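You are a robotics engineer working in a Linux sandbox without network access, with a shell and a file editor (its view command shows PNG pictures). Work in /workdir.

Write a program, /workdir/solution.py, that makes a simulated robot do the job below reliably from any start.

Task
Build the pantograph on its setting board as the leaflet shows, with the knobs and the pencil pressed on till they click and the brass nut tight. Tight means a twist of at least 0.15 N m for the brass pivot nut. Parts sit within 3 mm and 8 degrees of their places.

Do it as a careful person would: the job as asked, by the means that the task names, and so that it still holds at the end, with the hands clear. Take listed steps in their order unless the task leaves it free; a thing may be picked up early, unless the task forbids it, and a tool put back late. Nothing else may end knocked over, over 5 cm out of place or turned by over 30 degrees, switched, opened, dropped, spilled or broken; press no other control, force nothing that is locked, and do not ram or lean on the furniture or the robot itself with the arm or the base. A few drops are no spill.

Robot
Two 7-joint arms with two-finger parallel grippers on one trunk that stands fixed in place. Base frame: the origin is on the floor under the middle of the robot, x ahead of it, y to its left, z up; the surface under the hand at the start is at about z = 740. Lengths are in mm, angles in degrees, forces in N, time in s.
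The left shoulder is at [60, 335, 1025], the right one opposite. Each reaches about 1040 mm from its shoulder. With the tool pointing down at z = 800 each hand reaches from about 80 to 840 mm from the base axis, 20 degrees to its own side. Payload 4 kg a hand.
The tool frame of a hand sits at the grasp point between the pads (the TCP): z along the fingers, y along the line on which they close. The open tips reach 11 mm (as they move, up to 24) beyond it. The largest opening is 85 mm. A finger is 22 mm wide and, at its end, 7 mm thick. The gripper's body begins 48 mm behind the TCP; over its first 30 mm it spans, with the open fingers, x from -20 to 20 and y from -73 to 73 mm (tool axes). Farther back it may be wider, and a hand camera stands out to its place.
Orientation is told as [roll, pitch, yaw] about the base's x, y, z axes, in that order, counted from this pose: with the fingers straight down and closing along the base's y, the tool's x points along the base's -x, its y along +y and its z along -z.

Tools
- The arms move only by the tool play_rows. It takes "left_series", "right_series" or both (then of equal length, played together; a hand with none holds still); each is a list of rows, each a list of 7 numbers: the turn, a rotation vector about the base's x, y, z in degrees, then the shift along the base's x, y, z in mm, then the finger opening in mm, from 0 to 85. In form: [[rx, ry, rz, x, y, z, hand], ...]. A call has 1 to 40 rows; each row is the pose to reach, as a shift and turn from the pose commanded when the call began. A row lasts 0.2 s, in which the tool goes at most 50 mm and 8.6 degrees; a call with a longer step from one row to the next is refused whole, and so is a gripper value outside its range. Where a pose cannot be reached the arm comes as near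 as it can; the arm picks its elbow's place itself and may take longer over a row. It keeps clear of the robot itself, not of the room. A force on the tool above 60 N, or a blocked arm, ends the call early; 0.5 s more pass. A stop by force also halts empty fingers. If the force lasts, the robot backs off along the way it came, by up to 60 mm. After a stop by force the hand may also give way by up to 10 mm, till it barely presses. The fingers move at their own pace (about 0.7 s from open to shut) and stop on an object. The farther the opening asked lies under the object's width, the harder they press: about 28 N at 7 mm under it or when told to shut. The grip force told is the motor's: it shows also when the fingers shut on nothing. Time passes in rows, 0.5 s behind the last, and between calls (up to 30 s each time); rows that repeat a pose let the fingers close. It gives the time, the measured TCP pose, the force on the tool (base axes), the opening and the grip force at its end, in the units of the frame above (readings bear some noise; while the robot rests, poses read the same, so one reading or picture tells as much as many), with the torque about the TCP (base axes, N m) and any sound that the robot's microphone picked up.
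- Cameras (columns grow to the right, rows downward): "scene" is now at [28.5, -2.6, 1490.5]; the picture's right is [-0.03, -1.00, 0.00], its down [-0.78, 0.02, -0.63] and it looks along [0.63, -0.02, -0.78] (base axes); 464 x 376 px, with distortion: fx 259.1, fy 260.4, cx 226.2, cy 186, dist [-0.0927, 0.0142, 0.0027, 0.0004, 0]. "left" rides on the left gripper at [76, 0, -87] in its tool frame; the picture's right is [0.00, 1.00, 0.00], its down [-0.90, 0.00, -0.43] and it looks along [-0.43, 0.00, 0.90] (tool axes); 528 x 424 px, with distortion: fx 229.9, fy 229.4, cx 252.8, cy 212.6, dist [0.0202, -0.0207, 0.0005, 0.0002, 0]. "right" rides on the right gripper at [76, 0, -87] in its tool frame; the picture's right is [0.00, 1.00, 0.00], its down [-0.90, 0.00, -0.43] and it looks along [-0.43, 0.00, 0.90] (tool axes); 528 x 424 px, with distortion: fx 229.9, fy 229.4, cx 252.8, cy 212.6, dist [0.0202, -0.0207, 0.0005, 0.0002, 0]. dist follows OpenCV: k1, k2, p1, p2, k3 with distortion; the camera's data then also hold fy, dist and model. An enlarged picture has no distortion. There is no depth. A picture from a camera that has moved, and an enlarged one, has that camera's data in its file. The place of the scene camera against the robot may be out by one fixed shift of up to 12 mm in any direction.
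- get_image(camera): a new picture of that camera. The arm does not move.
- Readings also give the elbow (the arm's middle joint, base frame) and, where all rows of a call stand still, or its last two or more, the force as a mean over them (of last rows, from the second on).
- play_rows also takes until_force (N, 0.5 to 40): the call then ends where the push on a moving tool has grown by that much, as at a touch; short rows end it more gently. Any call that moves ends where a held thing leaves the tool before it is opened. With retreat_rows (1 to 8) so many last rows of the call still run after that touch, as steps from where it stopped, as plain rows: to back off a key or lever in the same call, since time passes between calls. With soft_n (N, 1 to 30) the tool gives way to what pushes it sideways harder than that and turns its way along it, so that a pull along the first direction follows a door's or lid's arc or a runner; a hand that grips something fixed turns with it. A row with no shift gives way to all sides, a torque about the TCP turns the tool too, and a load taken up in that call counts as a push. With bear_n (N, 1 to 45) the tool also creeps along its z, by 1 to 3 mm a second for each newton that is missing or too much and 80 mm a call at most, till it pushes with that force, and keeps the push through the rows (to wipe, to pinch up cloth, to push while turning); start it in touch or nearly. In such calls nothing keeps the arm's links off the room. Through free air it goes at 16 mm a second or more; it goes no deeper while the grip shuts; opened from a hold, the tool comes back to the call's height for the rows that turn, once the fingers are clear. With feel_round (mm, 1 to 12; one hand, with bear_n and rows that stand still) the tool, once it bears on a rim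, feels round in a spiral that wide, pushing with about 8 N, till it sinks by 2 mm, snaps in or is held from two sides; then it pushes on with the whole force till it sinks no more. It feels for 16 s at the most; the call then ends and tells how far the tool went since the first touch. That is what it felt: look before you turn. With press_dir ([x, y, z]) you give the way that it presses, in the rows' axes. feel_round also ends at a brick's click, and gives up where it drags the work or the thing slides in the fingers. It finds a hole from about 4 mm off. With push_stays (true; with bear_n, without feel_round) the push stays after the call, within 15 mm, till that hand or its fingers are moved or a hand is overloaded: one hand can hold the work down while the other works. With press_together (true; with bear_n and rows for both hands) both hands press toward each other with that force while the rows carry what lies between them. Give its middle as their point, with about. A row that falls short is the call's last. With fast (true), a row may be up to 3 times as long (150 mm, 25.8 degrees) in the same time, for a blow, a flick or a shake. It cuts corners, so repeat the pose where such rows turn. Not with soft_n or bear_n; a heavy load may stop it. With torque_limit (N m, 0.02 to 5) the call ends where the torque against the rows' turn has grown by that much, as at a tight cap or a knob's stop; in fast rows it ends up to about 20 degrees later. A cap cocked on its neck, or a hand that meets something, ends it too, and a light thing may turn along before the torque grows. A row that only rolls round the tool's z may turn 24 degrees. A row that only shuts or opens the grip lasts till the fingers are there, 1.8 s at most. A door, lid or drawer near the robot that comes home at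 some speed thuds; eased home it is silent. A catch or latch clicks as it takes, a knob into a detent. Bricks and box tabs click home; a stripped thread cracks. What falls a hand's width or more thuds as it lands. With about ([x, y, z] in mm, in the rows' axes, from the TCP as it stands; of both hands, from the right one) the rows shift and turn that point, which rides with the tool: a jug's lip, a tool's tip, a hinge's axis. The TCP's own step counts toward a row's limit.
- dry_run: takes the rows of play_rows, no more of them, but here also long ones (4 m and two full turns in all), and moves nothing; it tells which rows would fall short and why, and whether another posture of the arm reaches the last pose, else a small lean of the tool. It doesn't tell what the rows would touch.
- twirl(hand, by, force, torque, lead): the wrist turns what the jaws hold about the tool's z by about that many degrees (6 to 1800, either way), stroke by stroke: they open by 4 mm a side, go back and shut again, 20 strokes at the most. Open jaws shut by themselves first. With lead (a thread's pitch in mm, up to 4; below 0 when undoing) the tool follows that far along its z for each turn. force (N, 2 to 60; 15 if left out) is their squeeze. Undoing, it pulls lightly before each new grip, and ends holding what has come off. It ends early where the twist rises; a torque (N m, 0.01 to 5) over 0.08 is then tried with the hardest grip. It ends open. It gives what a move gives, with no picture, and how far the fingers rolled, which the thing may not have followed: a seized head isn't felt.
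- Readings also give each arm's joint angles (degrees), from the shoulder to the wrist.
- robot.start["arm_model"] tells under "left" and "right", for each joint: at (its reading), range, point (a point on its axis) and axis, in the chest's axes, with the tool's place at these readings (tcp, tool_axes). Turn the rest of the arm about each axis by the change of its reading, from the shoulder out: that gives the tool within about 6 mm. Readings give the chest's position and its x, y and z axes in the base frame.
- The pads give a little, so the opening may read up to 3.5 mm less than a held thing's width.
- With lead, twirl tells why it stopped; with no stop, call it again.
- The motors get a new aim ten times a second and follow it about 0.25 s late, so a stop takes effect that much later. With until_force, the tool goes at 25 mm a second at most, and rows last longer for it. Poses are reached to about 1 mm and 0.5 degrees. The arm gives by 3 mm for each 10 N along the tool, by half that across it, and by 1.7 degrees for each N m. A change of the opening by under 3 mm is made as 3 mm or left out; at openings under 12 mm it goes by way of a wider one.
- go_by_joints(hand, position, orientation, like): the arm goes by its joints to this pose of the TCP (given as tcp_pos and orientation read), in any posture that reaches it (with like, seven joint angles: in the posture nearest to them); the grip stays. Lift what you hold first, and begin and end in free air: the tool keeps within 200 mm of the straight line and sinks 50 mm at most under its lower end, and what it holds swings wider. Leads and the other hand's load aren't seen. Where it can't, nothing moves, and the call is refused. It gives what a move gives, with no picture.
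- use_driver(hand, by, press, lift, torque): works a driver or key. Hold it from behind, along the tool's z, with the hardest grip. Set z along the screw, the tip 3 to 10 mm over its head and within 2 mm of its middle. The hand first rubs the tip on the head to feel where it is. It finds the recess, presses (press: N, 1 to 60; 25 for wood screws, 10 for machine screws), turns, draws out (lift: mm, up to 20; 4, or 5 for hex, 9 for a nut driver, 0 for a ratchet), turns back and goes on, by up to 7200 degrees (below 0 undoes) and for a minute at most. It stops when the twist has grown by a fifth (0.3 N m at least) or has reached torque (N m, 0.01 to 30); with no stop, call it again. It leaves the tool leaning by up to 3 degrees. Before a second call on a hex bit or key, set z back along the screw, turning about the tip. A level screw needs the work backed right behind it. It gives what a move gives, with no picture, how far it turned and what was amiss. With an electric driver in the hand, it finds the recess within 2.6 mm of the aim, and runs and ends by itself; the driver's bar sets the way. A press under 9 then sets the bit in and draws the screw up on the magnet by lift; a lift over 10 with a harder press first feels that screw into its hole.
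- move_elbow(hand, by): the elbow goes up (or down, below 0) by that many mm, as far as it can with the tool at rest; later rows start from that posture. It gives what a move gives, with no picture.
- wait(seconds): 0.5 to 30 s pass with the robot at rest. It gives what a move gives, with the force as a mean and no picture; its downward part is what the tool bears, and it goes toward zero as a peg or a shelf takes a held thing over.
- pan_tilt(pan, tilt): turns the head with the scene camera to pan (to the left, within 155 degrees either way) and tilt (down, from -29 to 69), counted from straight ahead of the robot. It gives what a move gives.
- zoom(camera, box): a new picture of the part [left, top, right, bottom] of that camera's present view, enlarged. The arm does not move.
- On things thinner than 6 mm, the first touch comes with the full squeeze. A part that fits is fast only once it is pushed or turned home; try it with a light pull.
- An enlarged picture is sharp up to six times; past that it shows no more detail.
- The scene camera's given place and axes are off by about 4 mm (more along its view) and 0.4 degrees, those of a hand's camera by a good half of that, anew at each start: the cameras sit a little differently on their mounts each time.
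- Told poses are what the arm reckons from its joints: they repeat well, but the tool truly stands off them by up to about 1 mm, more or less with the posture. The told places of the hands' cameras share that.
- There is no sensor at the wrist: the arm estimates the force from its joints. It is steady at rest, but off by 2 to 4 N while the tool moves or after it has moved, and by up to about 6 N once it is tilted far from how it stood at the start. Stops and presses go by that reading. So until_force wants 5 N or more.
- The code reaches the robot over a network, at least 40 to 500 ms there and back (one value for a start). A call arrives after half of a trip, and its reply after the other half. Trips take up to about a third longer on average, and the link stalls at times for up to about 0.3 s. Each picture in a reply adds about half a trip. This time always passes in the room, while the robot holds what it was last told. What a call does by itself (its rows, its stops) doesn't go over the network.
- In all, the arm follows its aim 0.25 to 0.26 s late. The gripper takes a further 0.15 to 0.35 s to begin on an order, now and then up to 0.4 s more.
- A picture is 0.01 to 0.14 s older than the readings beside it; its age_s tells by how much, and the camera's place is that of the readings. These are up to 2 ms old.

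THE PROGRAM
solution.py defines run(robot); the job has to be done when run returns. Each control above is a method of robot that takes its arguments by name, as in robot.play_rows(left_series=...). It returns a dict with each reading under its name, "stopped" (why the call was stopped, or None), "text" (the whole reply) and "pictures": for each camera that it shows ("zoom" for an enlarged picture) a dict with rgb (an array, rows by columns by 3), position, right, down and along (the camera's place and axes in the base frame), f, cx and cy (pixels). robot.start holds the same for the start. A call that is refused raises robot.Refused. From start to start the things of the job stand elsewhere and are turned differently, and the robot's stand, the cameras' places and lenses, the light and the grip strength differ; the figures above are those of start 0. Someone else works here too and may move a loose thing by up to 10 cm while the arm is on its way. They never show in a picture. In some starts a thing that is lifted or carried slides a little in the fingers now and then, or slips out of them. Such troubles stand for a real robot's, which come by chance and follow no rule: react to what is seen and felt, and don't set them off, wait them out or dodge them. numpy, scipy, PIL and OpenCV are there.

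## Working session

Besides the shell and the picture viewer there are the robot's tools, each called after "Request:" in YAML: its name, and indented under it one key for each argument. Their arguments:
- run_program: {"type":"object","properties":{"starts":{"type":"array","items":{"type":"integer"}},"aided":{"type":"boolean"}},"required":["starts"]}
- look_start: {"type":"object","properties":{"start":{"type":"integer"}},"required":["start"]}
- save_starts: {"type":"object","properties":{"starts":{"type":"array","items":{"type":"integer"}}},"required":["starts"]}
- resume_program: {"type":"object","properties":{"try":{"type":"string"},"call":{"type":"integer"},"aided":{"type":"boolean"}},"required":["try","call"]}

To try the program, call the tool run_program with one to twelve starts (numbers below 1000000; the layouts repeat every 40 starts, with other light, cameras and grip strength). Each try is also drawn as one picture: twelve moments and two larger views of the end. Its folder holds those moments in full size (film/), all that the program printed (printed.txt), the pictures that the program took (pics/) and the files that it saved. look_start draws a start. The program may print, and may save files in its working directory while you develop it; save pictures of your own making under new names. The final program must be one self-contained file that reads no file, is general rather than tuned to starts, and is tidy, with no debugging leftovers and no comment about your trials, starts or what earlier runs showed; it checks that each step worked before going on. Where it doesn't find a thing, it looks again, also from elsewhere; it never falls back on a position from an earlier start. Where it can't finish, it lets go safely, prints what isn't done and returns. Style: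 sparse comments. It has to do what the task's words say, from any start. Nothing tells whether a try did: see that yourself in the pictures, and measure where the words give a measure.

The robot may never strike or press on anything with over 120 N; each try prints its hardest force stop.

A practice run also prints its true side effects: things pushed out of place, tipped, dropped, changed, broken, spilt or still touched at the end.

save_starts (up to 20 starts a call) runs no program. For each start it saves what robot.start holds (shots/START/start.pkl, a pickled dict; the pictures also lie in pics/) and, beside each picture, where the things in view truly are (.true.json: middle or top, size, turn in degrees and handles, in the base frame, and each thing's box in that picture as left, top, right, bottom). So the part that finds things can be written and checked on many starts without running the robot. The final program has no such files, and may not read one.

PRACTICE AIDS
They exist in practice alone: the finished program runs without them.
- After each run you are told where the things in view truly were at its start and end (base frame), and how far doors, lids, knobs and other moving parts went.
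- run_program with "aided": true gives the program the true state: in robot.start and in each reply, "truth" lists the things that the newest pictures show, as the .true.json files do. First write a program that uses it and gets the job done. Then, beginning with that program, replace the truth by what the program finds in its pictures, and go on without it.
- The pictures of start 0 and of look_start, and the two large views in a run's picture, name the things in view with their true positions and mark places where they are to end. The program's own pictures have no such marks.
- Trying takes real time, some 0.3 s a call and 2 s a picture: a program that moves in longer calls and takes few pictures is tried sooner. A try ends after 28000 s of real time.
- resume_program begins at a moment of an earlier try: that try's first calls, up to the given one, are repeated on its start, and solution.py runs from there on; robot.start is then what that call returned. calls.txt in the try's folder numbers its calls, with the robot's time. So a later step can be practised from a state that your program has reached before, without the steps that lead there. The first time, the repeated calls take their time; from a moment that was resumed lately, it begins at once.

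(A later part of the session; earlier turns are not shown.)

```bash
cd /workdir; cat src/65_find.py src/70_plan.py
```

```text
LEVEL = np.eye(6)[:, [0, 1]]
LEVEL_AND_YAW = np.eye(6)[:, [0, 1, 5]]
# Colour tests, as weights on the logarithms of red, green and blue against the tray's grey, and an offset.
WOOD, YELLOW, SHADE = [(2.2, 0, -2.2, 0)], [(0, 2.5, -2.5, -1.2)], [(-1.6, 0, 0, 1.3)]
TINTS = {GLIDE: [(0, 0, 3, -0.4), (-4, 0, 4, 1.5)], TRACER: [(2, -2, 0, -1.3)], KNOB: [(-2, 0, 0, -0.6)],
         NUT: YELLOW, PENCIL: YELLOW, SHORT_BAR: [(3, -3, 0, -0.9)], LONG_BAR: WOOD, PENCIL_BAR: WOOD}
LABELS = [((-108, 112), (-92, 168)), ((-106, -29), (-94, 29)), ((-107, -168), (-93, -112)), ((98, 62), (109, 166))]


def table_in(bright, tray):
    """The hull of the bright cells that join the tray, which leaves out the dark floor."""
    patches = cv2.connectedComponents(cv2.morphologyEx((bright | tray).astype(np.uint8), cv2.MORPH_OPEN, np.ones((5, 5))))[1]
    joined = np.isin(patches, patches[tray]) & (patches > 0)
    hull = cv2.convexHull(cv2.findNonZero(joined.astype(np.uint8)))
    return cv2.fillConvexPoly(np.zeros(bright.shape, np.uint8), hull, 1) > 0


class Chart:
    """Pictures from one place, laid out in the plane of the board's top, that tell where to look for parts."""

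    STEP = 2.0
    XS, YS = np.arange(-300, 300, STEP), np.arange(-640, 640, STEP)

    def __init__(self, views):
        self.eye, self.layers, self.tried = views[0].eye, [], collections.defaultdict(list)
        self.grid = np.stack([*np.meshgrid(self.XS, self.YS, indexing="ij"), np.zeros((len(self.XS), len(self.YS)))], -1)
        boxes = [box_points((x0, y0, TRAY), (x1, y1, top), 2) for x0, x1, y0, y1, top in FIXED]
        labels = [box_points((*low, 0), (*high, 0), 2) for low, high in LABELS]
        self.board = (np.abs(self.grid[..., :2]) < (116, 171)).all(-1)
        self.furniture = self.cover(boxes[2:] + labels + ON_BOARD + [box_points(h - 4, h + 4, 2) for h in HOLES])
        self.furniture |= self.cover(boxes[1:2]) & ~self.board
        self.leaflet = (self.grid[..., 0] > 134) & (np.abs(self.grid[..., 1]) < 268 + 0.3 * (self.grid[..., 0] - 134))
        tray = self.cover(boxes[:1]) & ~self.furniture & ~self.board
        for view in views:
            shown = cv2.erode(view.shows(self.grid, 1).astype(np.uint8), np.ones((7, 7))) > 0
            image = np.log(view.sample(view.smooth, view.project(self.grid)) + 20)
            if (tray & shown).sum() > 500:
                image -= np.median(image[tray & shown], 0)
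                self.layers.append((image, shown & table_in(image[..., 0] * shown > 0.2, tray)))

    def cover(self, clouds):
        """The cells that these clouds of points hide."""
        mask = np.zeros(self.grid.shape[:2], np.uint8)
        for points in clouds:
            flat = self.eye + (points - self.eye) * self.eye[2] / (self.eye[2] - points[:, 2:])
            cells = np.round((flat[:, :2] - self.grid[0, 0, :2]) / self.STEP).astype(int)
            mask[tuple(np.clip(cells, 0, np.array(mask.shape) - 1).T)] = 1
        return cv2.dilate(mask, cv2.getStructuringElement(cv2.MORPH_ELLIPSE, (5, 5))) > 0

    def contrast(self, tint):
        """How well each cell passes the colour tests, where it is not part of a wide patch of that colour."""
        tests, disc = np.array(tint, np.float32).T, cv2.getStructuringElement(cv2.MORPH_ELLIPSE, (25, 25))
        best = np.zeros(self.board.shape, np.float32)
        for image, shown in self.layers:
            passed = np.maximum((image @ tests[:3] + tests[3]).min(-1), 0)
            best = np.maximum(best, cv2.morphologyEx(passed, cv2.MORPH_TOPHAT, disc) * shown)
        return best

    def evidence(self, shape, parts):
        contrast = self.contrast(TINTS[shape])
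        if shape is GLIDE:
            # On the white board only its pin and its shading show.
            contrast = np.where(self.board, self.contrast(SHADE), contrast)
        dimmed = self.furniture & (np.abs(self.grid[..., 1]) < 340) if shape in (GLIDE, TRACER) else self.furniture
        contrast = contrast * np.where(dimmed, 0.15, 1)
        known = self.cover([apply(part.pose, part.shape.skin) for part in parts] + self.tried[shape])
        return (np.minimum(contrast, 1.2) * ~known * ~self.leaflet).astype(np.float32)

    def likeliest(self, shape, parts, least):
        """The rough pose of what looks most like a further part of this shape, or None if the likeness is too weak."""
        evidence, best = self.evidence(shape, parts), (least, None, 0)
        for yaw in range(0, 180, 3) if isinstance(shape, Bar) else (0,):
            if isinstance(shape, Bar):
                mask = np.zeros((131, 131), np.float32)
                corners = cv2.boxPoints(((65, 65), (shape.extent[1], shape.extent[0]), -yaw))
                cv2.fillConvexPoly(mask, np.round(corners).astype(int), 1)
                response = cv2.filter2D(evidence, -1, mask / mask.sum(), borderType=cv2.BORDER_CONSTANT)
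            else:
                response = cv2.GaussianBlur(evidence, (0, 0), 2.5)
            if response.max() > best[0]:
                best = response.max(), self.grid[np.unravel_index(response.argmax(), response.shape)], yaw
        strength, point, yaw = best
        if point is None:
            return None
        pose = level_pose(*point, yaw)
        self.tried[shape].append(apply(pose, shape.skin if isinstance(shape, Bar) else box_points([-8] * 3, [8] * 3, 2)))
        note("likely", NAMES[shape], strength, point[:2], yaw)  # DEV
        return self.settled(shape, pose)

    def settled(self, shape, pose):
        """Slides a pose along the line of sight to where the part would rest."""
        ground, sight = Ground([]), unit(self.eye - pose[:3, 3])
        if shape is PENCIL and np.linalg.norm(cross(HOLDER_AT + 16 * UP - self.eye, sight)) < 22:
            return IN_HOLDER
        lift = 3 * (shape in (GLIDE, TRACER)) * UP
        foot = shape.skin[shape.skin[:, 2] == -4] + 2 * UP if isinstance(shape, Bar) else -8 * UP - 2 * lift
        levels = np.arange(TABLE, 70)
        free = np.array([ground.over(apply(pose, foot) + sight * z / sight[2], -3).min() >= 0 for z in levels])
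        lowest, first_met = levels[free.argmax()], levels[~free].max(initial=TABLE)
        return shifted(pose, sight * min((lowest + first_met) / 2, lowest + 14) / sight[2] + lift)


def tidy_pose(shape, pose):
    """Takes a slight tilt for none, and turns a round part's x axis downhill."""
    axes, tilt = pose[:3, :3], angle(pose[:3, 2], UP)
    if isinstance(shape, Bar):
        if tilt > 135 and not shape.socket:
            return tidy_pose(shape, pose @ frame(turn((1, 0, 0), 180)))
        return level_pose(*pose[:3, 3], heading(axes[:, 0])) if tilt < 1.5 else pose
    tilt = 0 if tilt < 3.5 else 180 if tilt > 176.5 else tilt
    return level_pose(*pose[:3, 3], heading(axes[:, 2]) if tilt % 180 else 0) @ frame(turn((0, 1, 0), tilt))


def best_fit(views, ground, shape, rough, sight, spread):
    """The pose near a rough one, or along its line of sight, that the pictures bear out best."""
    if isinstance(shape, Bar):
        orientations = [turn(UP, yaw) @ rough[:3, :3] @ turn((0, 1, 0), pitch)
                        for yaw in np.arange(-8, 8.1) for pitch in (0, -5, 5, -11, 11)]
        shifts = box_of_shifts(spread, spread, 12)
    else:
        orientations, shifts = sphere_axes(13), box_of_shifts(spread, spread, 25, 1.25)
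    shifts = shifts + shifts[:, 2:] * (sight / sight[2] - UP)
    shifts = shifts[ground.over(rough[:3, 3] + shifts, -4) > 0]
    guesses = [pose for _, pose in coarse_search(views, shape, rough[:3, 3], orientations, shifts)] if len(shifts) else []
    guesses = [pose for pose in guesses[:80] if ground.bears(shape, pose)][:12] + guesses[:12]
    views = [view.among(ground) for view in views]
    poses = [refine(views, shape, pose) for pose in [rough] + guesses]
    pose = max(poses, key=lambda pose: match(views, shape, pose, 0.4) * ground.bears(shape, pose))
    return tidy_pose(shape, refine(views, shape, pose, (0.5, 0.4, 0.3, 0.3)))


def agreement(views, shape, pose):
    """The mean match, where each view may shift the pose a little, since views disagree by up to a millimetre."""
    return np.mean([match([view], shape, refine([view], shape, pose, (0.5, 0.4, 0.3), LEVEL)) for view in views])


def identify(views, shape, pose):
    """Tells look-alikes apart: the tracer by its colour, the pencil bar by its socket."""
    if shape in (GLIDE, TRACER):
        flange = apply(pose, shape.skin[np.hypot(*shape.skin[:, :2].T) > 10] * (0.7, 0.7, 1))
        colour = np.median([view.sample(view.smooth, view.project(flange)) for view in views], (0, 1))
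        return (TRACER if colour[0] > 1.6 * colour[1] else GLIDE), pose
    if shape is LONG_BAR:
        ends = pose @ shape.spins
        sockets = [end @ frame(at=SOCKET_AT - SOCKET.half * UP) for end in ends]
        scores = [match(views, SOCKET, refine(views, SOCKET, socket, (1.0, 0.6, 0.4, 0.3), LEVEL)) for socket in sockets]
        note("  sockets", np.array(scores))  # DEV
        if max(scores) > 0.36:
            return PENCIL_BAR, ends[np.argmax(scores)]
    return shape, pose


def examine(cell, shape, rough, sight=UP):
    """Looks closely at a place, and takes a part that shows there among the known ones."""
    try:
        views = cell.views_of(rough[:3, 3], shape.reach + 35)
    except Trouble as why:
        note("examine:", why)  # DEV
        return None
    model, ground = LONG_BAR if shape is PENCIL_BAR else shape, cell.ground()
    for spread in (16, 34):
        shape, pose = identify(views, model, best_fit(views, ground, model, rough, sight, spread))
        score = agreement([view.among(ground) for view in views], shape, pose) * ground.bears(shape, pose)
        note("examine" if spread < 20 else "  wider", NAMES[shape], rough[:3, 3], "->", pose[:3, 3], "tilt", angle(pose[:3, 2], UP), "score", score)  # DEV
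        if spread > 20 or score > 0.48: keep("examine", views, shape=NAMES[shape], rough=rough, sight=sight, pose=pose, score=score, parts=[(NAMES[p.shape], p.pose) for p in cell.parts])  # DEV
        if score > 0.48 and cell.lacks(shape):
            cell.parts.append(Part(shape, pose))
            return cell.parts[-1]
    return None


def charts(cell):
    """Ever more charts of the table: from the head first, then from the hands."""
    for _ in range(2):
        cell.park()
        views = [cell.scene_view(np.array([(x, y, TRAY) for x in (-270, 260) for y in span]))
                 for span in ((150, 580), (-220, 220), (-580, -150))]
        keep("scene", views, parts=[(NAMES[p.shape], p.pose) for p in cell.parts])  # DEV
        yield Chart(views)
    for x, y in ((-20, 0), (60, -380), (-120, -380), (-120, 380), (60, 380)):
        try:
            views = cell.views_of(vec(x, y, TRAY), 200)
        except Trouble:
            continue
        keep("sweep", views, parts=[(NAMES[p.shape], p.pose) for p in cell.parts])  # DEV
        yield from (Chart([view]) for view in views)


def survey(cell, shapes):
    """Looks for the parts of these shapes that are not known, first where they were last seen."""
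    while cell.hints:
        shape, rough = cell.hints.pop()
        if cell.lacks(shape):
            examine(cell, shape, rough)
    lookouts = charts(cell)
    while any(map(cell.lacks, shapes)) and (chart := next(lookouts, None)):
        for shape in shapes:
            least = 0.25
            while cell.lacks(shape) and (rough := chart.likeliest(shape, cell.parts, least)) is not None:
                least += 0.09 * (examine(cell, shape, rough, chart.eye - rough[:3, 3]) is None)


Plan = collections.namedtuple("Plan", "price arm pick place target width opening")
SIDE = vec(0, 1, 0)
HOVER = 45.0


def slanted(slant):
    """Tool axes in a part's frame for both sides of the camera: closing along y, leaning from -z toward x."""
    axes = turn(SIDE, -slant) @ TOOL_DOWN
    return axes, axes @ turn(UP, 180)


@functools.lru_cache(maxsize=None)
def holds_of(shape):
    """All ways to hold a shape: tool poses in its frame, with their widths, slants and prices."""
    holds = []
    for (contact, radius, price), slant, offset in itertools.product(shape.grips, shape.slants, shape.offsets):
        tip, wider = tip_of(2 * radius), shape.skin[np.abs(shape.skin[:, 1]) > radius + 0.3]
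        for axes, depth in itertools.product(slanted(slant), np.arange(-3, 11, 1.5)):
            tool = frame(axes, contact.mean(0) + axes @ (offset, 0, depth - tip))
            pads, others = apply(inverse(tool), contact), apply(inverse(tool), wider)
            covered = np.clip(np.minimum(11 - np.abs(pads[:, 0]), tip - pads[:, 2]) / 4, 0, 1).sum()
            if covered > 7 and not np.any((np.abs(others[:, 0]) < 13) & (others[:, 2] < tip + 2)):
                hidden = behind_gripper(visible_edges(shape, inverse(tool), CAMERA_AT)[0], CAMERA_AT, 2 * radius)
                flaws = 45 / min(covered, 24) + abs(offset) / 5 + 8 * hidden.mean() ** 2
                holds.append((tool, 2.0 * radius, slant, price + flaws))
    if shape.faces:
        bottom, top, clear = shape.faces
        for spin, axes, offset in itertools.product(shape.spins[[-2, -1, 0, 1, 2]], slanted(90), shape.offsets):
            axes = spin[:3, :3] @ axes @ turn(UP, 90)
            at = ((bottom + top) / 2 - shape.half) * UP + axes @ (offset, 0, -clear - tip_of(top - bottom))
            holds.append((frame(axes, at), top - bottom, 90, 9 + abs(offset) / 5))
            if _DEV["axial"]: holds[-1] = holds[-1][:3] + (holds[-1][3] - 12,)  # DEV
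    return [np.array(column) for column in zip(*holds)]


def tool_prices(arm, ground, tools, widths):
    """The price of the arm's posture at each tool pose, and the least that the fingertips' room adds to it."""
    tilt = angle(tools[..., :3, 2], -UP)
    across = excess(arm.side * (arm.shoulder[1] - tools[..., 1, 3]), 480) / 60
    posture = np.where(tilt < 63, arm.strain(tools) + (tilt / 30) ** 2 + across, np.inf)
    corners = np.array([[(x, y * (w / 2 + 3), tip_of(w), 1) for x in (-11, 11) for y in (-1, 1)] for w in widths])
    heights = ground.over(corners @ np.swapaxes(tools, -1, -2)[..., :3], 1)
    return posture, clearance_price(heights.min(-1))


def roomiest(ground, tools, posture, least, width):
    """The few cheapest of the tool poses, as (price, index, opening)."""
    found = []
    for i in np.argsort(posture + least)[:14]:
        if np.isfinite(posture[i] + least[i]) and len(found) < 4:
            price, opening = min((ground.squeeze(tools[i], (width, width + gap)) + extra, width + gap)
                                 for gap, extra in ((13, 0), (7, 1)))
            if np.isfinite(price):
                found.append((posture[i] + price, i, opening))
    return found


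def carry_poses(arm, ground, part, pick, place, width):
    """The waypoints of a pick and place, from above the part on."""
    load = apply(inverse(pick) @ part.pose, part.shape.skin[::5])
    return [pick] + route(arm, ground, pick, place, width, load)


def reachable(arm, ground, part, pick, place, width):
    try:
        way = [shifted(pick, (HOVER + 15) * UP)] + carry_poses(arm, ground, part, pick, place, width)
    except Trouble:
        return False
    return arm.predict(way, arm.rest_joints(0)) is not None


def best_plan(arms, ground, part, targets, extras, slant_limit=180, doubt=0):
    """The cheapest way to take the part to one of the target poses, or None. Doubt varies the choice of hold."""
    tools, widths, slants, prices = holds_of(part.shape)
    prices = prices + np.random.default_rng(doubt).uniform(0, min(doubt, 3), len(prices))
    allowed = np.abs(slants) <= slant_limit
    tools, widths, slants, prices = tools[allowed], widths[allowed], slants[allowed], prices[allowed]
    picks, places = (part.pose @ part.shape.spins)[:, None] @ tools, targets[:, None] @ tools
    queue = []
    for arm in arms:
        at_pick, at_place = tool_prices(arm, ground, picks, widths), tool_prices(arm, ground, places, widths)
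        at_place = at_place[0] + extras[:, None], at_place[1]
        bounds = prices + sum(at_pick).min(0) + sum(at_place).min(0, initial=np.inf)
        queue += [(bounds[h], arm, h, at_pick, at_place) for h in np.flatnonzero(np.isfinite(bounds))]
    best, failed = None, set()
    for bound, arm, h, at_pick, at_place in sorted(queue, key=lambda entry: entry[0])[:400]:
        if best and bound > best.price - 0.2:
            break
        starts = roomiest(ground, picks[:, h], *(a[:, h] for a in at_pick), widths[h])
        ends = roomiest(ground, places[:, h], *(a[:, h] for a in at_place), widths[h]) if starts else []
        for (first, i, opening), (last, j, release) in sorted(itertools.product(starts, ends),
                                                             key=lambda pair: pair[0][0] + pair[1][0]):
            price, key = prices[h] + first + last, (arm.name, tools[h, :3, 0].round(2).tobytes(), i, j)
            if key in failed or best and price >= best.price or len(failed) > 150:
                continue
            if reachable(arm, ground, part, picks[i, h], places[j, h], widths[h]):
                best = Plan(price, arm, picks[i, h], places[j, h], targets[j], widths[h], (opening, release))
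            else:
                failed.add(key)
    return best


def best_stance(arms, ground, tools, extras, width):
    """The cheapest of these tool poses for one of the arms, as (arm, index, opening)."""
    options = []
    for arm in arms:
        posture, least = (prices[:, 0] for prices in tool_prices(arm, ground, tools[:, None], [width]))
        options += [(price, arm, i, opening) for price, i, opening in roomiest(ground, tools, posture + extras, least, width)]
    for _, arm, i, opening in sorted(options, key=lambda option: option[0]):
        if arm.predict([shifted(tools[i], HOVER * UP), tools[i]], arm.rest_joints(0)) is not None:
            return arm, i, opening
    raise Trouble("there is no room for the hand")


def resting_places(fitter, ground, part):
    """Poses to set a part down in, with prices that tell how well the fitting arm can take it on from there."""
    shape, spots, chosen = part.shape, [], []
    if isinstance(shape, Bar):
        y = 290 if shape is SHORT_BAR else 225
        poses = [level_pose(-25, side * y, rise - 8, yaw) for side in (-1, 1) for yaw in (0, 180) for rise in (0, 3)]
        poses = [pose for pose in poses if ground.over(apply(pose, shape.skin), 3).min() > -1]
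        return np.reshape(poses, (-1, 4, 4)), np.array([(pose[2, 3] + 8) / 3 for pose in poses])
    for at, room in ground.open_spots():
        if room > shape.reach + 5:
            ease = fitter.strain(frame(tool_axes(fitter.easy_yaw(at)), at + 35 * UP))
            spots.append((min(ease, 9) + np.linalg.norm(at - part.at) / 250 + excess(45, room) / 8, at))
    for price, at in sorted(spots, key=lambda spot: spot[0]):
        if len(chosen) < 5 and all(np.linalg.norm(at - other) > 80 for _, other in chosen):
            chosen.append((price, at))
    squat = shape in (KNOB, NUT)
    stances = [(0, 0), (15, 0.5), (28, 1.2), (90, 6), (104, 7), (180, 14)] if squat else [(90, 3)]
    if shape in (GLIDE, TRACER):
        stances.append((0, 9 * (part.tilt > 45)))
    poses, prices = [], []
    for (price, at), (tilt, extra), yaw in itertools.product(chosen, stances, range(0, 360, 30)):
        pose = frame(turn(UP, yaw) @ turn(SIDE, tilt))
        pose[:3, 3] = at - apply(pose, shape.skin)[:, 2].min() * UP
        if tilt >= 90:
            onward = fitter.strain(pose @ frame(slanted(45)[int(squat)]))
            extra += min(9, onward) + 6 * part.moves * (part.tilt < 135)
        if angle(pose[:3, 2], part.pose[:3, 2]) > 35 or np.linalg.norm(pose[:3, 3] - part.at) > 40:
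            poses += [pose, shifted(pose, 3 * UP)]
            prices += [price + extra, price + extra + 1.2]
    return np.reshape(poses, (-1, 4, 4)), np.array(prices)
```

```bash
cd /workdir; cat src/80_handle.py src/90_main.py
```

```text
def outline_points(shape, pose, margin):
    points = apply(pose, shape.skin[::7])
    return np.vstack([points + step for step in around(np.zeros(3), margin)])


def glance(cell, arm, part, freedom):
    """The part's pose by one picture from where the hand is, or None if it is not near its known pose."""
    view = arm.shoot(outline_points(part.shape, part.pose, 8)).among(cell.ground(part))
    seen = refine([view], part.shape, part.pose, freedom=freedom)
    score = match([view], part.shape, seen)
    note("glance", (seen - part.pose)[:3, 3], turn_of(seen[:3, :3] @ part.pose[:3, :3].T), "score", score)  # DEV
    keep("hover", [view], shape=NAMES[part.shape], guess=part.pose, pose=seen, score=score)  # DEV
    return seen if score > 0.4 else None


def pick(cell, part, plan):
    """Checks that the part is still there, and takes it."""
    arm, shape = plan.arm, part.shape
    onward = carry_poses(arm, cell.ground(part), part, plan.pick, plan.place, plan.width)
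    cell.go(arm, shifted(plan.pick, HOVER * UP), opening=max(plan.opening[0], 45), then=onward)
    round_and_upright = isinstance(shape, Turned) and abs(part.tilt - 90) > 80
    seen = glance(cell, arm, part, LEVEL if round_and_upright else LEVEL_AND_YAW)
    if seen is None:
        raise Trouble(f"the {NAMES[shape]} has moved")
    tool, part.pose = seen @ inverse(part.pose) @ plan.pick, seen
    arm.move(shifted(tool, min(2 * shape.half, 30) * UP), opening=plan.opening[0])
    if arm.feel(tool, 9)["stopped"] and (arm.pose - tool)[2, 3] > 2:
        raise Trouble(f"the fingers met something at the {NAMES[shape]}")
    if np.linalg.norm((arm.pose - tool)[:3, 3]) > 1.2:
        arm.move(tool)
    arm.fingers(0)
    note("  closed", arm.width, arm.read("grip_force"), (arm.pose - tool)[:3, 3], arm.force)  # DEV
    if not plan.width - 4 < arm.width < plan.width + 2:
        raise Trouble(f"the fingers did not get the {NAMES[shape]}")
    miss = (inverse(arm.pose) @ tool)[:3, 3] * (1, 0, 1)
    cell.held, cell.grip = part, shifted(inverse(plan.place) @ plan.target, miss)


def sight_in_hand(cell, also=()):
    """Measures how the held part sits between the fingers, by a picture that shows these points too."""
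    arm, shape = cell.working, cell.held.shape
    if not cell.holding:
        raise Trouble(f"the {NAMES[shape]} has slipped out")
    guess, axes = arm.pose @ cell.grip, arm.pose[:3, :3]
    view = arm.shoot(np.vstack([outline_points(shape, guess, 10), *also]))
    turns = axes[:, 1:] if isinstance(shape, Bar) else axes[:, 1:2]
    freedom = np.block([[axes, np.zeros(turns.shape)], [np.zeros((3, 3)), turns]])

    def fit(start):
        pose = refine([view], shape, start, (1.2, 0.9, 0.6, 0.4, 0.3, 0.2, 0.2, 0.2), freedom)
        return match([view], shape, pose, 0.2), pose

    score, pose = fit(guess)
    slides = box_of_shifts(14, 0, 14) @ axes.T
    swings = [turn(axes[:, 1], a) @ guess[:3, :3] for a in np.arange(-16, 16.1) * min(5, 100 / shape.reach)]
    others = [fit(start) for _, start in coarse_search([view], shape, guess[:3, 3], swings, slides)[:8]]
    note("in hand", (pose - guess)[:3, 3] @ axes, (turn_of(pose[:3, :3] @ guess[:3, :3].T) @ axes)[1], "score", score, max(o[0] for o in others), "width", arm.width)  # DEV
    score, pose = max([(score + 0.06, pose)] + others, key=lambda option: option[0])
    if np.linalg.norm((pose - guess)[:3, 3]) > 2: note("  SLID", (pose - guess)[:3, 3] @ axes, (turn_of(pose[:3, :3] @ guess[:3, :3].T) @ axes)[1])  # DEV
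    keep("hand", [view], shape=NAMES[shape], guess=guess, pose=pose, score=score)  # DEV
    if score < 0.33:
        raise Trouble(f"the {NAMES[shape]} does not show in the hand")
    cell.grip = inverse(arm.pose) @ pose
    return view


def offset_of(view, marks):
    """How far the marks of a place show beside where they should be."""
    total, weights = np.zeros(3), 1.0
    for shape, pose in marks:
        seen = refine([view], shape, pose, (1.0, 0.7, 0.5, 0.3, 0.2, 0.2), LEVEL)
        score, shift = match([view], shape, seen, 0.2), (seen - pose)[:3, 3]
        note("  mark", shift, score)  # DEV
        if score > 0.4 and np.linalg.norm(shift) < 2.5:
            weight = (score * view.scale(pose[:3, 3])) ** 2
            total, weights = total + weight * shift, weights + weight
    return total / weights


def tool_for(cell, target, planned):
    """The tool pose, near the planned one, that brings the held part to the target, or None if it has no room."""
    if isinstance(cell.held.shape, Bar):
        tool = min(target @ cell.held.shape.spins @ inverse(cell.grip), key=lambda t: angle(t[:3, 0], planned[:3, 0]))
    else:
        axis = planned[:3, :3] @ cell.grip[:3, 2]
        axes = turn(cross(axis, target[:3, 2]), angle(axis, target[:3, 2])) @ planned[:3, :3]
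        tool = frame(axes, target[:3, 3] - axes @ cell.grip[:3, 3])
    roomy = np.isfinite(cell.ground().squeeze(shifted(tool, 2.5 * UP), [cell.working.width]))
    return tool if roomy and cell.working.predict([tool]) is not None else None


def revised(cell, plan, targets, extras):
    """The plan for a part that sits in the fingers otherwise than was planned."""
    tools = targets @ inverse(cell.grip)
    _, i, opening = best_stance([plan.arm], cell.ground(), tools, extras, plan.arm.width)
    note("  revised", tool_angles(tools[i]), targets[i][:3, 3], angle(targets[i][:3, 2], UP))  # DEV
    return plan._replace(place=tools[i], target=targets[i], opening=(plan.opening[0], opening))


def let_go(cell, opening):
    arm, part = cell.working, cell.held
    part.pose = tidy_pose(part.shape, arm.pose @ cell.grip)
    arm.play([arm.pose])
    arm.fingers(opening)
    cell.held = None
    arm.back_off(HOVER)


def set_down(cell, plan):
    arm, part = plan.arm, cell.held
    for _ in range(3):
        cell.go(arm, shifted(plan.place, 25 * UP))
        sight_in_hand(cell)
        tool = tool_for(cell, plan.target, plan.place)
        if tool is not None:
            arm.move(shifted(tool, 8 * UP))
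            arm.feel(shifted(tool, -0.3 * UP), 6, speed=2)
            note("set down", (arm.pose - tool)[:3, 3], arm.force)  # DEV
            return let_go(cell, plan.opening[1])
        plan = revised(cell, plan, *resting_places(arm, cell.ground(), part))
    raise Trouble(f"the {NAMES[part.shape]} cannot be set down")


def seat(cell, plan, step):
    """Lowers the held part into or onto its place and lets go."""
    arm, shape = plan.arm, step.shape
    marks = [outline_points(mark, pose, 4) for mark, pose in step.marks]
    home = step.rest + min(0.3 * (step.travel - step.rest), 2.5)
    for attempt in range(5):
        aside = -16 * unit(plan.place[:3, 0] * (1, 1, 0)) * bool(step.marks)
        cell.go(arm, shifted(plan.place, (step.travel + 18) * UP + aside))
        offset = offset_of(sight_in_hand(cell, marks), step.marks)
        tool = tool_for(cell, shifted(plan.target, offset), plan.place)
        if tool is None:
            plan = revised(cell, plan, step.pose @ shape.spins, 0)
            continue

        def gap():
            return (arm.pose - tool)[2, 3]

        arm.move(shifted(tool, (step.travel + 10) * UP))
        arm.move(shifted(tool, (step.travel + 4) * UP))
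        arm.feel(shifted(tool, (step.rest - 3) * UP), 8, speed=3)
        note("  felt", (arm.pose - tool)[:3, 3], arm.force, turn_of(arm.pose[:3, :3] @ tool[:3, :3].T))  # DEV
        if gap() > home and cell.holding:
            arm.bear(8)
            note("  bore", (arm.pose - tool)[:3, 3], arm.force)  # DEV
        if gap() > home and cell.holding and (attempt or shape is NUT or gap() < step.travel - 4):
            arm.bear(9, feel_round=3.5)
            note("  felt round", (arm.pose - tool)[:3, 3], arm.force, turn_of(arm.pose[:3, :3] @ tool[:3, :3].T))  # DEV
        if not cell.holding:
            raise Trouble(f"the {NAMES[shape]} has slipped out")
        # What has begun to go on is not lifted again: it would take the work along.
        if shape is NUT:
            arm.twirl(360)
        if shape is NUT or gap() < step.travel - 3:
            return let_go(cell, plan.opening[1])
        arm.back_off(12)
    raise Trouble(f"the {NAMES[shape]} does not go into its place")


def press(cell, part, clicks):
    """Presses a part home with the shut fingertips, and tells whether more than so many clicks have been heard."""
    top, tip = part.pose @ frame(at=part.shape.half * UP), tip_of(0)
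    leans = np.array([-30, -20, -10, 0, 10, 20, 30])
    tools = [spin @ frame(axes, -axes @ (-np.clip(lean, -9, 9), 0, tip)) for lean in leans
             for axes in [tool_axes(0, lean)] for spin in part.shape.spins]
    tools = top @ np.array(tools)
    extras = np.repeat(np.abs(leans) / 15, len(part.shape.spins))
    arms = sorted(cell.arms, key=lambda arm: arm is not cell.working)
    try:
        arm, i, _ = best_stance(arms[:1], cell.ground(part), tools, extras, 0)
    except Trouble:
        arm, i, _ = best_stance(arms[1:], cell.ground(part), tools, extras, 0)
    cell.go(arm, shifted(tools[i], 25 * UP), then=[tools[i]])
    arm.fingers(0)
    arm.move(shifted(tools[i], 9 * UP))
    arm.feel(shifted(tools[i], -4 * UP), 6, speed=3)
    for force in (15, 20, 26, 33):
        arm.bear(force)
        height = (arm.pose - tools[i])[2, 3]
        note("  pressed", force, tool_angles(tools[i]), (arm.pose - tools[i])[:3, 3], arm.force)  # DEV
        if cell.link.clicks > clicks or height < -5:
            break
    arm.back_off(HOVER + force / 2)
    if abs(height) > 4:
        raise Trouble(f"the {NAMES[part.shape]} is not at the right height")
    return cell.link.clicks > clicks


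def tighten(cell, part):
    """Screws the nut down, and tells whether it holds the twist."""
    width = 2 * NUT.grips[0][1]
    tools = part.pose @ NUT.spins @ frame(TOOL_DOWN, (tip_of(width) - 2) * UP)
    arm, i, opening = best_stance(cell.arms, cell.ground(part), tools, 0, width)
    cell.go(arm, shifted(tools[i], 25 * UP), opening=opening, then=[tools[i]])
    if arm.feel(tools[i], 9)["stopped"] and (arm.pose - tools[i])[2, 3] > 2:
        raise Trouble("the fingers met something at the brass nut")
    tight = any(arm.twirl(1080)["stopped"] for _ in range(4)) and arm.twirl(60)["stopped"]
    arm.fingers(opening)
    arm.back_off(HOVER)
    return "torque" in str(tight)


def recover(cell, plan):
    """Leaves the hand empty and clear after a failed move; a part that is still held is set down."""
    arm = cell.working
    if cell.held:
        arm.stay(3)
        note("  recover", arm.pose[:3, 3], arm.width)  # DEV
        cell.held.pose = arm.pose @ cell.grip
    if cell.holding:
        try:
            arm.back_off(20)
            set_down(cell, revised(cell, plan, *resting_places(arm, cell.ground(), cell.held)))
        except Trouble as why:
            note("recover:", why)  # DEV
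            put_back(cell, plan)
    elif cell.held:
        fall = cell.ground().over(cell.held.at) - 10
        cell.held.pose = shifted(cell.held.pose, -fall * UP)
    cell.held = None
    arm.fingers(max(arm.width, *plan.opening))
    arm.back_off(50)


def put_back(cell, plan):
    """Lowers what is held where it was taken, or failing that where the hand is."""
    arm = cell.working
    try:
        cell.go(arm, shifted(plan.pick, 30 * UP))
        arm.feel(plan.pick, 6, speed=2)
    except Trouble:
        arm.feel(shifted(arm.pose, (TABLE - arm.pose[2, 3]) * UP), 6)
    cell.held.pose = arm.pose @ cell.grip


# A part begins to engage `travel` mm above its pose, and stops `rest` mm above it until it is made fast.
Step = collections.namedtuple("Step", "name shape pose travel rest slant marks")
HOLE = Turned([(HOLE_RADIUS, 0), (HOLE_RADIUS, 0.01)])


def standing(shape, at, bottom):
    return frame(at=at + (bottom + shape.half) * UP)


def spanning(start, end, bottom):
    return level_pose(*((start + end) / 2 + (bottom + 4) * UP), heading(end - start))


def pin(at, bottom, top):
    """What shows of a pin or screw, as (shape, pose)."""
    shape = Turned([(3, 0), (3, top - bottom - 1.5), (1.7, top - bottom)])
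    return shape, standing(shape, at, bottom)


def leaflet_steps():
    joints = (("apex", APEX_AT), ("left", LEFT_AT), ("right", RIGHT_AT), ("tracer", TRACER_AT))
    steps = []
    for name, at in joints:
        shape = TRACER if name == "tracer" else GLIDE
        steps.append(Step(f"the {NAMES[shape]} in the {name} hole", shape, standing(shape, at, -13), 13, 0, 45,
                          [(HOLE, frame(at=at))]))
    for name, shape, start, end, bottom in (("the plain long bar", LONG_BAR, PIVOT_AT, APEX_AT, 12),
                                            ("the lower short bar", SHORT_BAR, TRACER_AT, RIGHT_AT, 12),
                                            ("the upper short bar", SHORT_BAR, TRACER_AT, LEFT_AT, 20),
                                            ("the pencil bar", PENCIL_BAR, PENCIL_AT, APEX_AT, 20)):
        steps.append(Step(name, shape, spanning(start, end, bottom), PIN_TOP - bottom, 0, 30, []))
    for name, at in joints:
        steps.append(Step(f"the knob on the {name} pin", KNOB, standing(KNOB, at, 28), PIN_TOP - 28, 1.2, 30,
                          [pin(at, 28, PIN_TOP)]))
    steps.append(Step("the brass nut", NUT, standing(NUT, PIVOT_AT, 20), 8, 5.3, 0, [pin(PIVOT_AT, 20, 28)]))
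    steps.append(Step("the pencil", PENCIL, standing(PENCIL, PENCIL_AT, -13), 53, 1.2, 45,
                      [(SOCKET, standing(SOCKET, PENCIL_AT, 28))]))
    return steps


def sits_at(step, pose):
    off = (pose - step.pose)[:3, 3]
    turned = min(angle(spun[:3, 0], step.pose[:3, 0]) for spun in pose @ step.shape.spins)
    return (np.linalg.norm(off[:2]) < 3.5 and -4 < off[2] < step.rest + 3.5 and angle(pose[:3, 2], UP) < 9
            and (isinstance(step.shape, Turned) or turned < 4))


def part_at(cell, step):
    """The part that sits in a step's place, or None."""
    for part in cell.parts:
        if part.shape is step.shape and part.step is None and sits_at(step, part.pose):
            rise = np.clip((part.pose - step.pose)[2, 3], 0, step.rest) * (step.shape is NUT)
            part.step, part.pose = step, shifted(step.pose, rise * UP)
        if part.step is step:
            return part
    return None


def choose(cell, step, doubt):
    """The next move toward a step, as (part, plan, whether it mounts the part)."""
    loose = [part for part in cell.parts if part.step is None]
    wanted = sorted((part for part in loose if part.shape is step.shape), key=lambda p: p.tilt - 200 * p.moves)
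    if not wanted:
        raise Trouble(f"no {NAMES[step.shape]} was found")
    seats = step.pose @ step.shape.spins
    plans = [(part, best_plan(cell.arms, cell.ground(part), part, seats, np.zeros(len(seats)), step.slant, doubt))
             for part in wanted]
    direct = min(((part, plan) for part, plan in plans if plan), default=None,
                 key=lambda option: option[1].price - 20 * option[0].moves)
    if direct and direct[1].price - 20 * direct[0].moves < 17 + doubt:
        return *direct, True
    beside = [part for part in loose if part not in wanted and not part.moves
              and any(np.linalg.norm(apply(part.pose, part.shape.skin) - p.at, axis=1).min() < 55 for p in wanted)]
    for part in wanted + ([] if direct else beside):
        goal = step.pose[:3, 3] if part.shape is NUT else part.at
        fitter, ground = min(cell.arms, key=lambda arm: np.linalg.norm(arm.shoulder - goal)), cell.ground(part)
        plan = best_plan(cell.arms, ground, part, *resting_places(fitter, ground, part), doubt=doubt)
        if plan:
            return part, plan, False
    if direct:
        return *direct, True
    for part in wanted:
        cell.forget(part)
    raise Trouble(f"the {NAMES[step.shape]} cannot be taken")


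def advance(cell, step, doubt):
    """Makes one move toward a step: mounts its part, or sets a part down where or as it is easier to take."""
    part, plan, mounts = choose(cell, step, doubt)
    note("==", step.name, "mount" if mounts else "move", plan.arm.name, "price", plan.price, "part", part.at, part.tilt, "pick", tool_angles(plan.pick), "place", tool_angles(plan.place), "to", plan.target[:3, 3], angle(plan.target[:3, 2], UP), "w", plan.width, np.array(plan.opening), (inverse(part.pose) @ plan.pick)[:3, 3])  # DEV
    try:
        pick(cell, part, plan)
        if mounts: _sabotage(cell, plan, step)  # DEV
        if mounts:
            seat(cell, plan, step)
            seen = glance(cell, plan.arm, part, np.eye(6))
            if seen is not None and sits_at(step, seen) and sits_at(step, part.pose):
                return
        else:
            set_down(cell, plan)
    except Trouble as why:
        note("FAILED", why)  # DEV
        if cell.working is plan.arm:
            recover(cell, plan)
        cell.forget(part)
        raise
    cell.parts.remove(part)
    again = examine(cell, part.shape, part.pose)
    if again:
        again.moves = part.moves + (not mounts)


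def fasten(cell, part, clicks):
    """Presses or screws a part home if it needs that."""
    try:
        if part.shape is NUT:
            tight, part.pose = tighten(cell, part), part.step.pose
            if not tight or glance(cell, cell.working, part, LEVEL) is None:
                raise Trouble("the brass nut is not tight on the bar")
        if part.shape in (KNOB, PENCIL) and not any(press(cell, part, clicks) for _ in range(2)):
            print(f"No click was heard from {part.step.name}, though it was pressed down twice.")
    except Trouble:
        cell.working.back_off(50)
        cell.forget(part)
        raise
    part.fast = True


def carry_out(cell, step):
    clicks, troubles = cell.link.clicks, 0
    for _ in range(16):
        try:
            survey(cell, [step.shape])
            part = part_at(cell, step)
            if part:
                return fasten(cell, part, clicks)
            advance(cell, step, troubles)
        except Trouble as why:
            note("TROUBLE", why)  # DEV
            troubles += 1
            if troubles == 7:
                raise
    raise Trouble(f"the {NAMES[step.shape]} does not stay in its place")


def inspect(cell):
    """Looks over the work, and doubts the uppermost parts that do not show in their places."""
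    views = cell.views_of(vec(-5, 0, 20), 170)
    for part in [part for part in cell.parts if part.fast and part.shape in (KNOB, NUT, PENCIL)]:
        among = [view.among(cell.ground(part)) for view in views]
        seen = refine(among, part.shape, part.pose, freedom=LEVEL)
        note("inspect", part.step.name, (seen - part.pose)[:3, 3], match(among, part.shape, seen, 0.5))  # DEV
        if match(among, part.shape, seen, 0.5) < 0.35 or not sits_at(part.step, seen):
            cell.parts.remove(part)
            again = examine(cell, part.shape, part.pose)
            if again and part_at(cell, part.step) is again:
                again.fast = True


def run(robot):
    cell, steps = Cell(robot), leaflet_steps()

    def undone():
        return [step for step in steps if not any(part.step is step and part.fast for part in cell.parts)]

    try:
        cell.calibrate()
        examine(cell, PENCIL, IN_HOLDER)
        survey(cell, list(NAMES))
        for _ in range(3):
            if undone():
                for step in undone():
                    carry_out(cell, step)
                inspect(cell)
    except Trouble as why:
        print(f"Stopped: {why}.")
    try:
        cell.park()
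    except Trouble as why:
        print(f"The arm could not be parked: {why}.")
    if undone():
        print("Not done:", "; ".join(step.name for step in undone()) + ".")
```

```bash
cd /workdir; cat tools/lg.sh tools/sm.sh; ls runs | tail -30; W=190 tools/lg.sh 019_start16 225 300; echo ......; W=190 tools/lg.sh 019_start16 660 740
```

```text
#!/bin/bash
# lg.sh run from to : compact log
awk -v a=${2:-0} -v b=${3:-99999} '$1>=a && $1<=b' /workdir/runs/$1/log.txt | sed -E 's/np.float64//g; s/ +/ /g; s/\[ /[/g; s/ \]/]/g; s/\. / /g; s/\.\]/]/g' | cut -c1-${W:-230}
#!/bin/bash
# sm.sh NNN : summary of all starts of a run
for d in $(ls -d /workdir/runs/$1_start* | sort -t t -k3 -n); do r=$(basename $d)
echo "--- $r snaps $(grep -c "'heard': '.*snap" $d/log.txt) torque $(grep -c 'rose to the torque' $d/log.txt) moves $(grep -c '==.* move ' $d/log.txt) likely $(grep -c likely $d/log.txt) examines $(grep -c ' examine ' $d/log.txt) $(tr '\n' ' ' < $d/printed.txt | cut -c1-300)"
W=${W:-170} /workdir/tools/lg.sh $r | grep -E "TROUBLE|SABOT|rest:|felt round|revised|examine:|cal view|thud|crack" ; done
012_start1
012_start2
013_start0
014_start0
015_start0
016_start0
017_start1
017_start3
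017_start7
017_start8
018_start0
018_start10
018_start11
018_start12
018_start13
018_start14
018_start15
018_start2
018_start4
018_start5
018_start6
018_start9
019_start16
019_start17
019_start18
019_start19
019_start20
019_start21
019_start22
019_start23
 225.2 #121 felt [-0.29 0.18 1.37] [-3.4 0.3 6] [-0.13 -0.16 0.02]
 228.7 #125 glance [0.13 0.41 -0.81] [-0.18 0.22 0] score 0.69
 228.7 #125 == the white glide in the left hole mount left price 3.91 part [11.58 104.08 24.71] 0.0 pick [0 0 150] place [0 0 150] to [14.85 70 11.1] 0.0 w 22.0 [35 35] [0 0 16.12]
 228.7 #125 reset [14.5 64.8 -49.9 50.2 60.1 77.7 96]
 238.3 #129 glance [0.01 -0.18 0] [0 0 0] score 0.78
 242.8 #132 closed 21.4 36.8 [-0.43 -0.06 -0.18] [0.9 0.6 0.9]
 244.7 #133 SABOTAGE the white glide in the left hole [14.91 69.95 90.45]
 248.7 #136 FAILED sabotage
 250.0 #137 recover [14.61 69.95 90.95] 0.0
 252.9 #139 TROUBLE sabotage
 257.4 #143 examine white glide [15 69.79 -6] -> [14.41 70.92 10.19] tilt 12.07 score 0.0
 257.4 #143 wider white glide [15 69.79 -6] -> [14.3 70.74 10.4] tilt 9.56 score 0.39
 263.8 #147 likely white glide 0.61 [130 236] 0
 270.8 #151 examine white glide [136.33 238.59 -3.5] -> [133.4 223.68 15.44] tilt 88.92 score 0.24
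 270.8 #151 wider white glide [136.33 238.59 -3.5] -> [88.58 224.4 10.84] tilt 62.7 score 0.22
 270.8 #151 likely white glide 0.45 [132 208] 0
 278.6 #155 examine white glide [136.4 209.61 -1.5] -> [120.45 188.49 15.86] tilt 29.76 score 0.21
 278.6 #155 wider white glide [136.4 209.61 -1.5] -> [121.01 179.18 1.02] tilt 86.16 score 0.25
 285.5 #159 likely white glide 0.62 [130 236] 0
 292.7 #163 examine white glide [136.33 238.59 -3.5] -> [121.22 225.32 -3.08] tilt 99.14 score 0.13
 292.7 #163 wider white glide [136.33 238.59 -3.5] -> [130.17 199.73 20.23] tilt 82.36 score 0.18
 292.7 #163 likely white glide 0.47 [132 210] 0
......
 662.7 #356 in hand [-0.23 -0.19 -0.71] -0.27 score 0.53 0.53 width 5.9
 662.7 #356 mark [-0.66 0.41 0] 0.14
 667.1 #359 > play_rows stopped in row 5 (left hand): touch 
 667.1 #359 felt [0.8 -0.57 13.62] [-1.5 0.3 3.8] [0.34 -0.53 0.14]
 669.4 #360 bore [0.4 -0.17 13.52] [-1.9 0.4 7.3]
 672.7 #363 in hand [-1.61 -0.41 3.36] 3.31 score 0.08 0.54 width 5.9
 672.7 #363 SLID [-9.67 0.29 5.05] -35.99
 672.7 #363 mark [-0.64 -0.05 0] 0.15
 677.8 #366 > play_rows stopped in row 5 (left hand): touch 
 677.8 #366 felt [1.63 0.26 17.55] [-0.8 1.5 3.4] [0.36 -0.4 0.02]
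 680.1 #367 bore [1.73 0.66 17.05] [-0.5 3.2 7.8]
 686.7 #368 > play_rows stopped in row 8 (left hand): it sank and bears again, or is held from two sides {'the left tool went since the first touch': [0.4, -3.3, -5.7]}
 686.7 #368 felt round [2.23 -2.54 11.05] [-0.1 -0.5 3.3] [-0.41 -0.2 -0.08]
 690.7 #371 in hand [2.67 -0.48 -4.6] -9.12 score 0.19 0.57 width 5.9
 690.7 #371 SLID [-14.42 -0.44 -2.07] -49.26
 690.7 #371 mark [-0.78 1.34 0] 0.21
 696.9 #374 > play_rows stopped in row 4 (left hand): touch 
 696.9 #374 felt [0.32 1.15 16.29] [2.2 2.8 1.4] [0.17 -0.2 -0.1]
 699.2 #375 bore [1.22 1.95 15.19] [3.09 4.8 7.3]
 708.4 #376 > play_rows stopped in row 8 (left hand): it sank and bears again, or is held from two sides {'the left tool went since the first touch': [-5.2, 1.9, -8.0]}
 708.4 #376 felt round [-3.88 4.15 7.19] [1.4 2.7 1.2] [-0.1 -0.05 0.33]
 712.0 #380 glance [-1.89 0.79 3.82] [0.74 -0.21 -0.03] score 0.31
 712.0 #380 reset [-23.3 66.8 -59 68.7 12.7 64.6 87.5]
 720.5 #385 examine white glide [11.07 74.07 18.31] -> [14.67 68.81 11.46] tilt 0.0 score 0.68
 726.2 #389 likely white glide 0.99 [-40 122] 0
 733.3 #393 examine white glide [-49.92 118.8 16.5] -> [-43.21 121.2 11.11] tilt 90.31 score 0.62
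 733.3 #393 == the white glide in the right hole mount left price 11.58 part [-43.21 121.2 11.11] 90.31 pick [0 45.31 -132.08] place [-0 -45 45] to [14.85 -70 11.1] 0.0 w 6.0 [19 19] [-17.34
 738.7 #395 glance [0.09 -0.03 0] [-0 0 -0.26] score 0.7
```

```bash
cd /workdir; cat exp/lib.py exp/e0.py; W=190 tools/lg.sh 019_start16 1330 1420
```

```text
import sys,pickle,time,glob
exec(''.join(open(f).read() for f in sorted(glob.glob('/workdir/src/[0-8]*.py'))))
def note(*a): print(*a)
SH={'white glide':GLIDE,'red tracer':TRACER,'pivot knob':KNOB,'brass pivot nut':NUT,'collared pencil':PENCIL}
def load(run,tag=None):
    out=[]
    with open(glob.glob(f'/workdir/runs/{run}/data.pkl')[0],'rb') as f:
        while True:
            try: d=pickle.load(f)
            except EOFError: break
            if tag is None or d['tag']==tag or (isinstance(tag,tuple) and d['tag'] in tag): out.append(d)
    return out
def mk(d):
    hid=lambda p: np.False_
    if d['tool'] is not None:
        tt=inverse(d['tool']); eye=apply(tt,d['eye']); hid=lambda p: behind_gripper(apply(tt,p),eye,max(d['opening'],0.))
    v=View(d['rgb'],d['focal'],d['centre'],hid); v.eye,v.axes,v.told,v.tool,v.opening=d['eye'],d['axes'],d['told'],d['tool'],d['opening']
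    return v
def draw(v,shape,pose,half=32,size=320,text='',more=()):
    im=np.clip(255*(v.rgb/255.)**0.6,0,255).astype(np.uint8)
    c=v.project(pose[:3,3]); k=size/(2*half*v.scale(pose[:3,3]))
    im=cv2.warpAffine(im,np.float32([[k,0,size/2-k*c[0]],[0,k,size/2-k*c[1]]]),(size,size),flags=cv2.INTER_CUBIC)
    for (s,p),col in zip([(shape,pose)]+list(more),[(0,255,255),(0,255,0),(255,0,255)]*3):
        if s is None: continue
        P,T=seen_edges(v,s,p)
        for u in (v.project(P)-c)*k+size/2: cv2.circle(im,(int(round(u[0])),int(round(u[1]))),1,col,-1)
    cv2.putText(im,text,(3,12),0,0.42,(255,255,0),1)
    return im
def tile(ims,cols,path):
    ims=list(ims)
    while len(ims)%cols: ims.append(ims[0]*0)
    cv2.imwrite(path,np.vstack([np.hstack(ims[i:i+cols]) for i in range(0,len(ims),cols)])[...,::-1])
SH.update({n:s for s,n in NAMES.items()})
# re-run best_fit on saved examine views
exec(open('/workdir/exp/lib.py').read())
np.set_printoptions(precision=1,suppress=True,linewidth=200)
def fit(V,g,m,r):
    s2,p=identify(V,m,best_fit(V,g,m,r,d.get('sight',UP),int(__import__('os').environ.get('SP',16)))); return s2,p,float(agreement([v.among(g) for v in V],s2,p)*g.bears(s2,p))
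D=load(sys.argv[1],'examine')
D=D[:int(sys.argv[2])] if ',' not in sys.argv[2] else [d for d in D if any(t and abs(d['time']-float(t))<0.3 for t in sys.argv[2].split(','))]
for d in D:
    V=[mk(v) for v in d['views']]; sh=SH[d['shape']]; t0=time.time()
    g=Ground([Part(SH[n],p) for n,p in d.get('parts',[])]); m=LONG_BAR if sh is PENCIL_BAR else sh
    s2,p,s=fit(V,g,m,d['rough'])
    wrong=[round(fit(V,g,o,frame(at=d['rough'][:3,3]))[2],2) for o in (GLIDE,KNOB,NUT) if o is not sh] if len(sys.argv)>3 else ''
    print(NAMES[s2],round(d['score'],2),'->',round(s,2),(p-d['pose'])[:3,3],round(angle(p[:3,2],UP)),wrong,round(time.time()-t0,1))
1330.0 #637 examine pencil [-13.85 -146.93 7.5] -> [-13.05 -132.68 6.97] tilt 91.2 score 0.51
1330.0 #637 == the pencil mount right price 15.31 part [-13.05 -132.68 6.97] 91.2 pick [0 61.2 -88.67] place [0 -30 -105] to [-70 -140 33.7] 0.0 w 7.4 [20.4 20.4] [-17.23 0 56.65]
1330.0 #637 reset [18.4 41.3 -29.7 70.4 19.8 73.5 -15.9]
1339.2 #640 glance [0.25 -0.47 0] [-0 -0 0.68] score 0.58
1344.5 #643 closed 7.6 37.0 [0.67 0.44 0.43] [-1.6 3.4 1.9]
1349.6 #645 in hand [-1.2 -0.58 2.61] 2.57 score 0.43 0.37 width 7.6
1349.6 #645 SLID [-1.2 -0.58 2.61] 2.57
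1349.6 #645 mark [-0.3 0.17 0] 0.63
1355.8 #648 > play_rows stopped in row 14 (right hand): touch 
1355.8 #648 felt [-0.43 -0.07 24.01] [-0.4 -1 3] [-0.15 -0.05 -0.02]
1358.1 #649 bore [-0.43 0.13 23.91] [-1 -1.1 8]
1374.9 #650 > play_rows {'the right tool went since the first touch': [1.1, 2.1, -2.6]}
1374.9 #650 felt round [0.87 2.33 21.21] [-2.2 -1.3 7.2] [0.12 -0.21 -0.57]
1378.8 #654 glance [0.86 2.73 -0.97] [6.61 -0.26 0.01] score 0.13
1383.7 #658 examine pencil [-69.36 -137.35 54.84] -> [-52.67 -149.93 41.3] tilt 114.98 score 0.24
1383.7 #658 wider pencil [-69.36 -137.35 54.84] -> [-65.63 -140.73 49.06] tilt 155.91 score 0.22
1389.5 #662 likely pencil 0.89 [-32 -226] 0
1396.0 #666 examine pencil [-22.67 -229.16 -12.5] -> [-32.81 -239.93 -8.08] tilt 100.57 score 0.35
1396.0 #666 wider pencil [-22.67 -229.16 -12.5] -> [-32.96 -239.72 -8.59] tilt 100.14 score 0.35
1396.0 #666 likely pencil 0.73 [-56 -246] 0
1402.2 #670 examine pencil [-47.1 -249.52 -12.5] -> [-33.42 -237.79 -15.26] tilt 86.9 score 0.33
1402.2 #670 wider pencil [-47.1 -249.52 -12.5] -> [-31.75 -238.88 -7.94] tilt 99.92 score 0.37
1402.2 #670 likely pencil 0.59 [-14 -210] 0
1409.4 #674 examine pencil [-4.36 -212.88 -12.5] -> [-13.52 -221.96 -16.31] tilt 85.11 score 0.36
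1409.4 #674 wider pencil [-4.36 -212.88 -12.5] -> [-31.81 -239.71 -7.07] tilt 100.26 score 0.42
1416.0 #678 likely pencil 0.9 [-32 -226] 0
```

```bash
cd /workdir; cat exp/show.py; python3 exp/show.py 019_start16 hand,hover 1339.2,1349.6,1378.8; ls -t view | head -3
```

```text
# show.py run tags [indices] : overlays of kept pictures
exec(open('/workdir/exp/lib.py').read())
ims=[]
D=load(sys.argv[1],tuple(sys.argv[2].split(',')))
if len(sys.argv)>3: D=[d for d in D if any(abs(d['time']-float(t))<0.3 for t in sys.argv[3].split(','))]
for d in D:
    for x in d['views']:
        v=mk(x); sh=SH[d['shape']]
        ims.append(draw(v,sh,d['pose'],min(sh.reach*1.25+10,110),int(__import__('os').environ.get('S',330)),f"{d['time']:.0f} {d['tag']} {d.get('score',0):.2f}"))
tile(ims,min(len(ims),int(__import__('os').environ.get('C',5))),'/workdir/view/a.png')
a.png
b.png
c.png
```

```bash
cd /workdir; S=560 C=3 python3 exp/show.py 019_start16 hand,hover 1339.2,1349.6,1378.8
```

```text
(no output)
```

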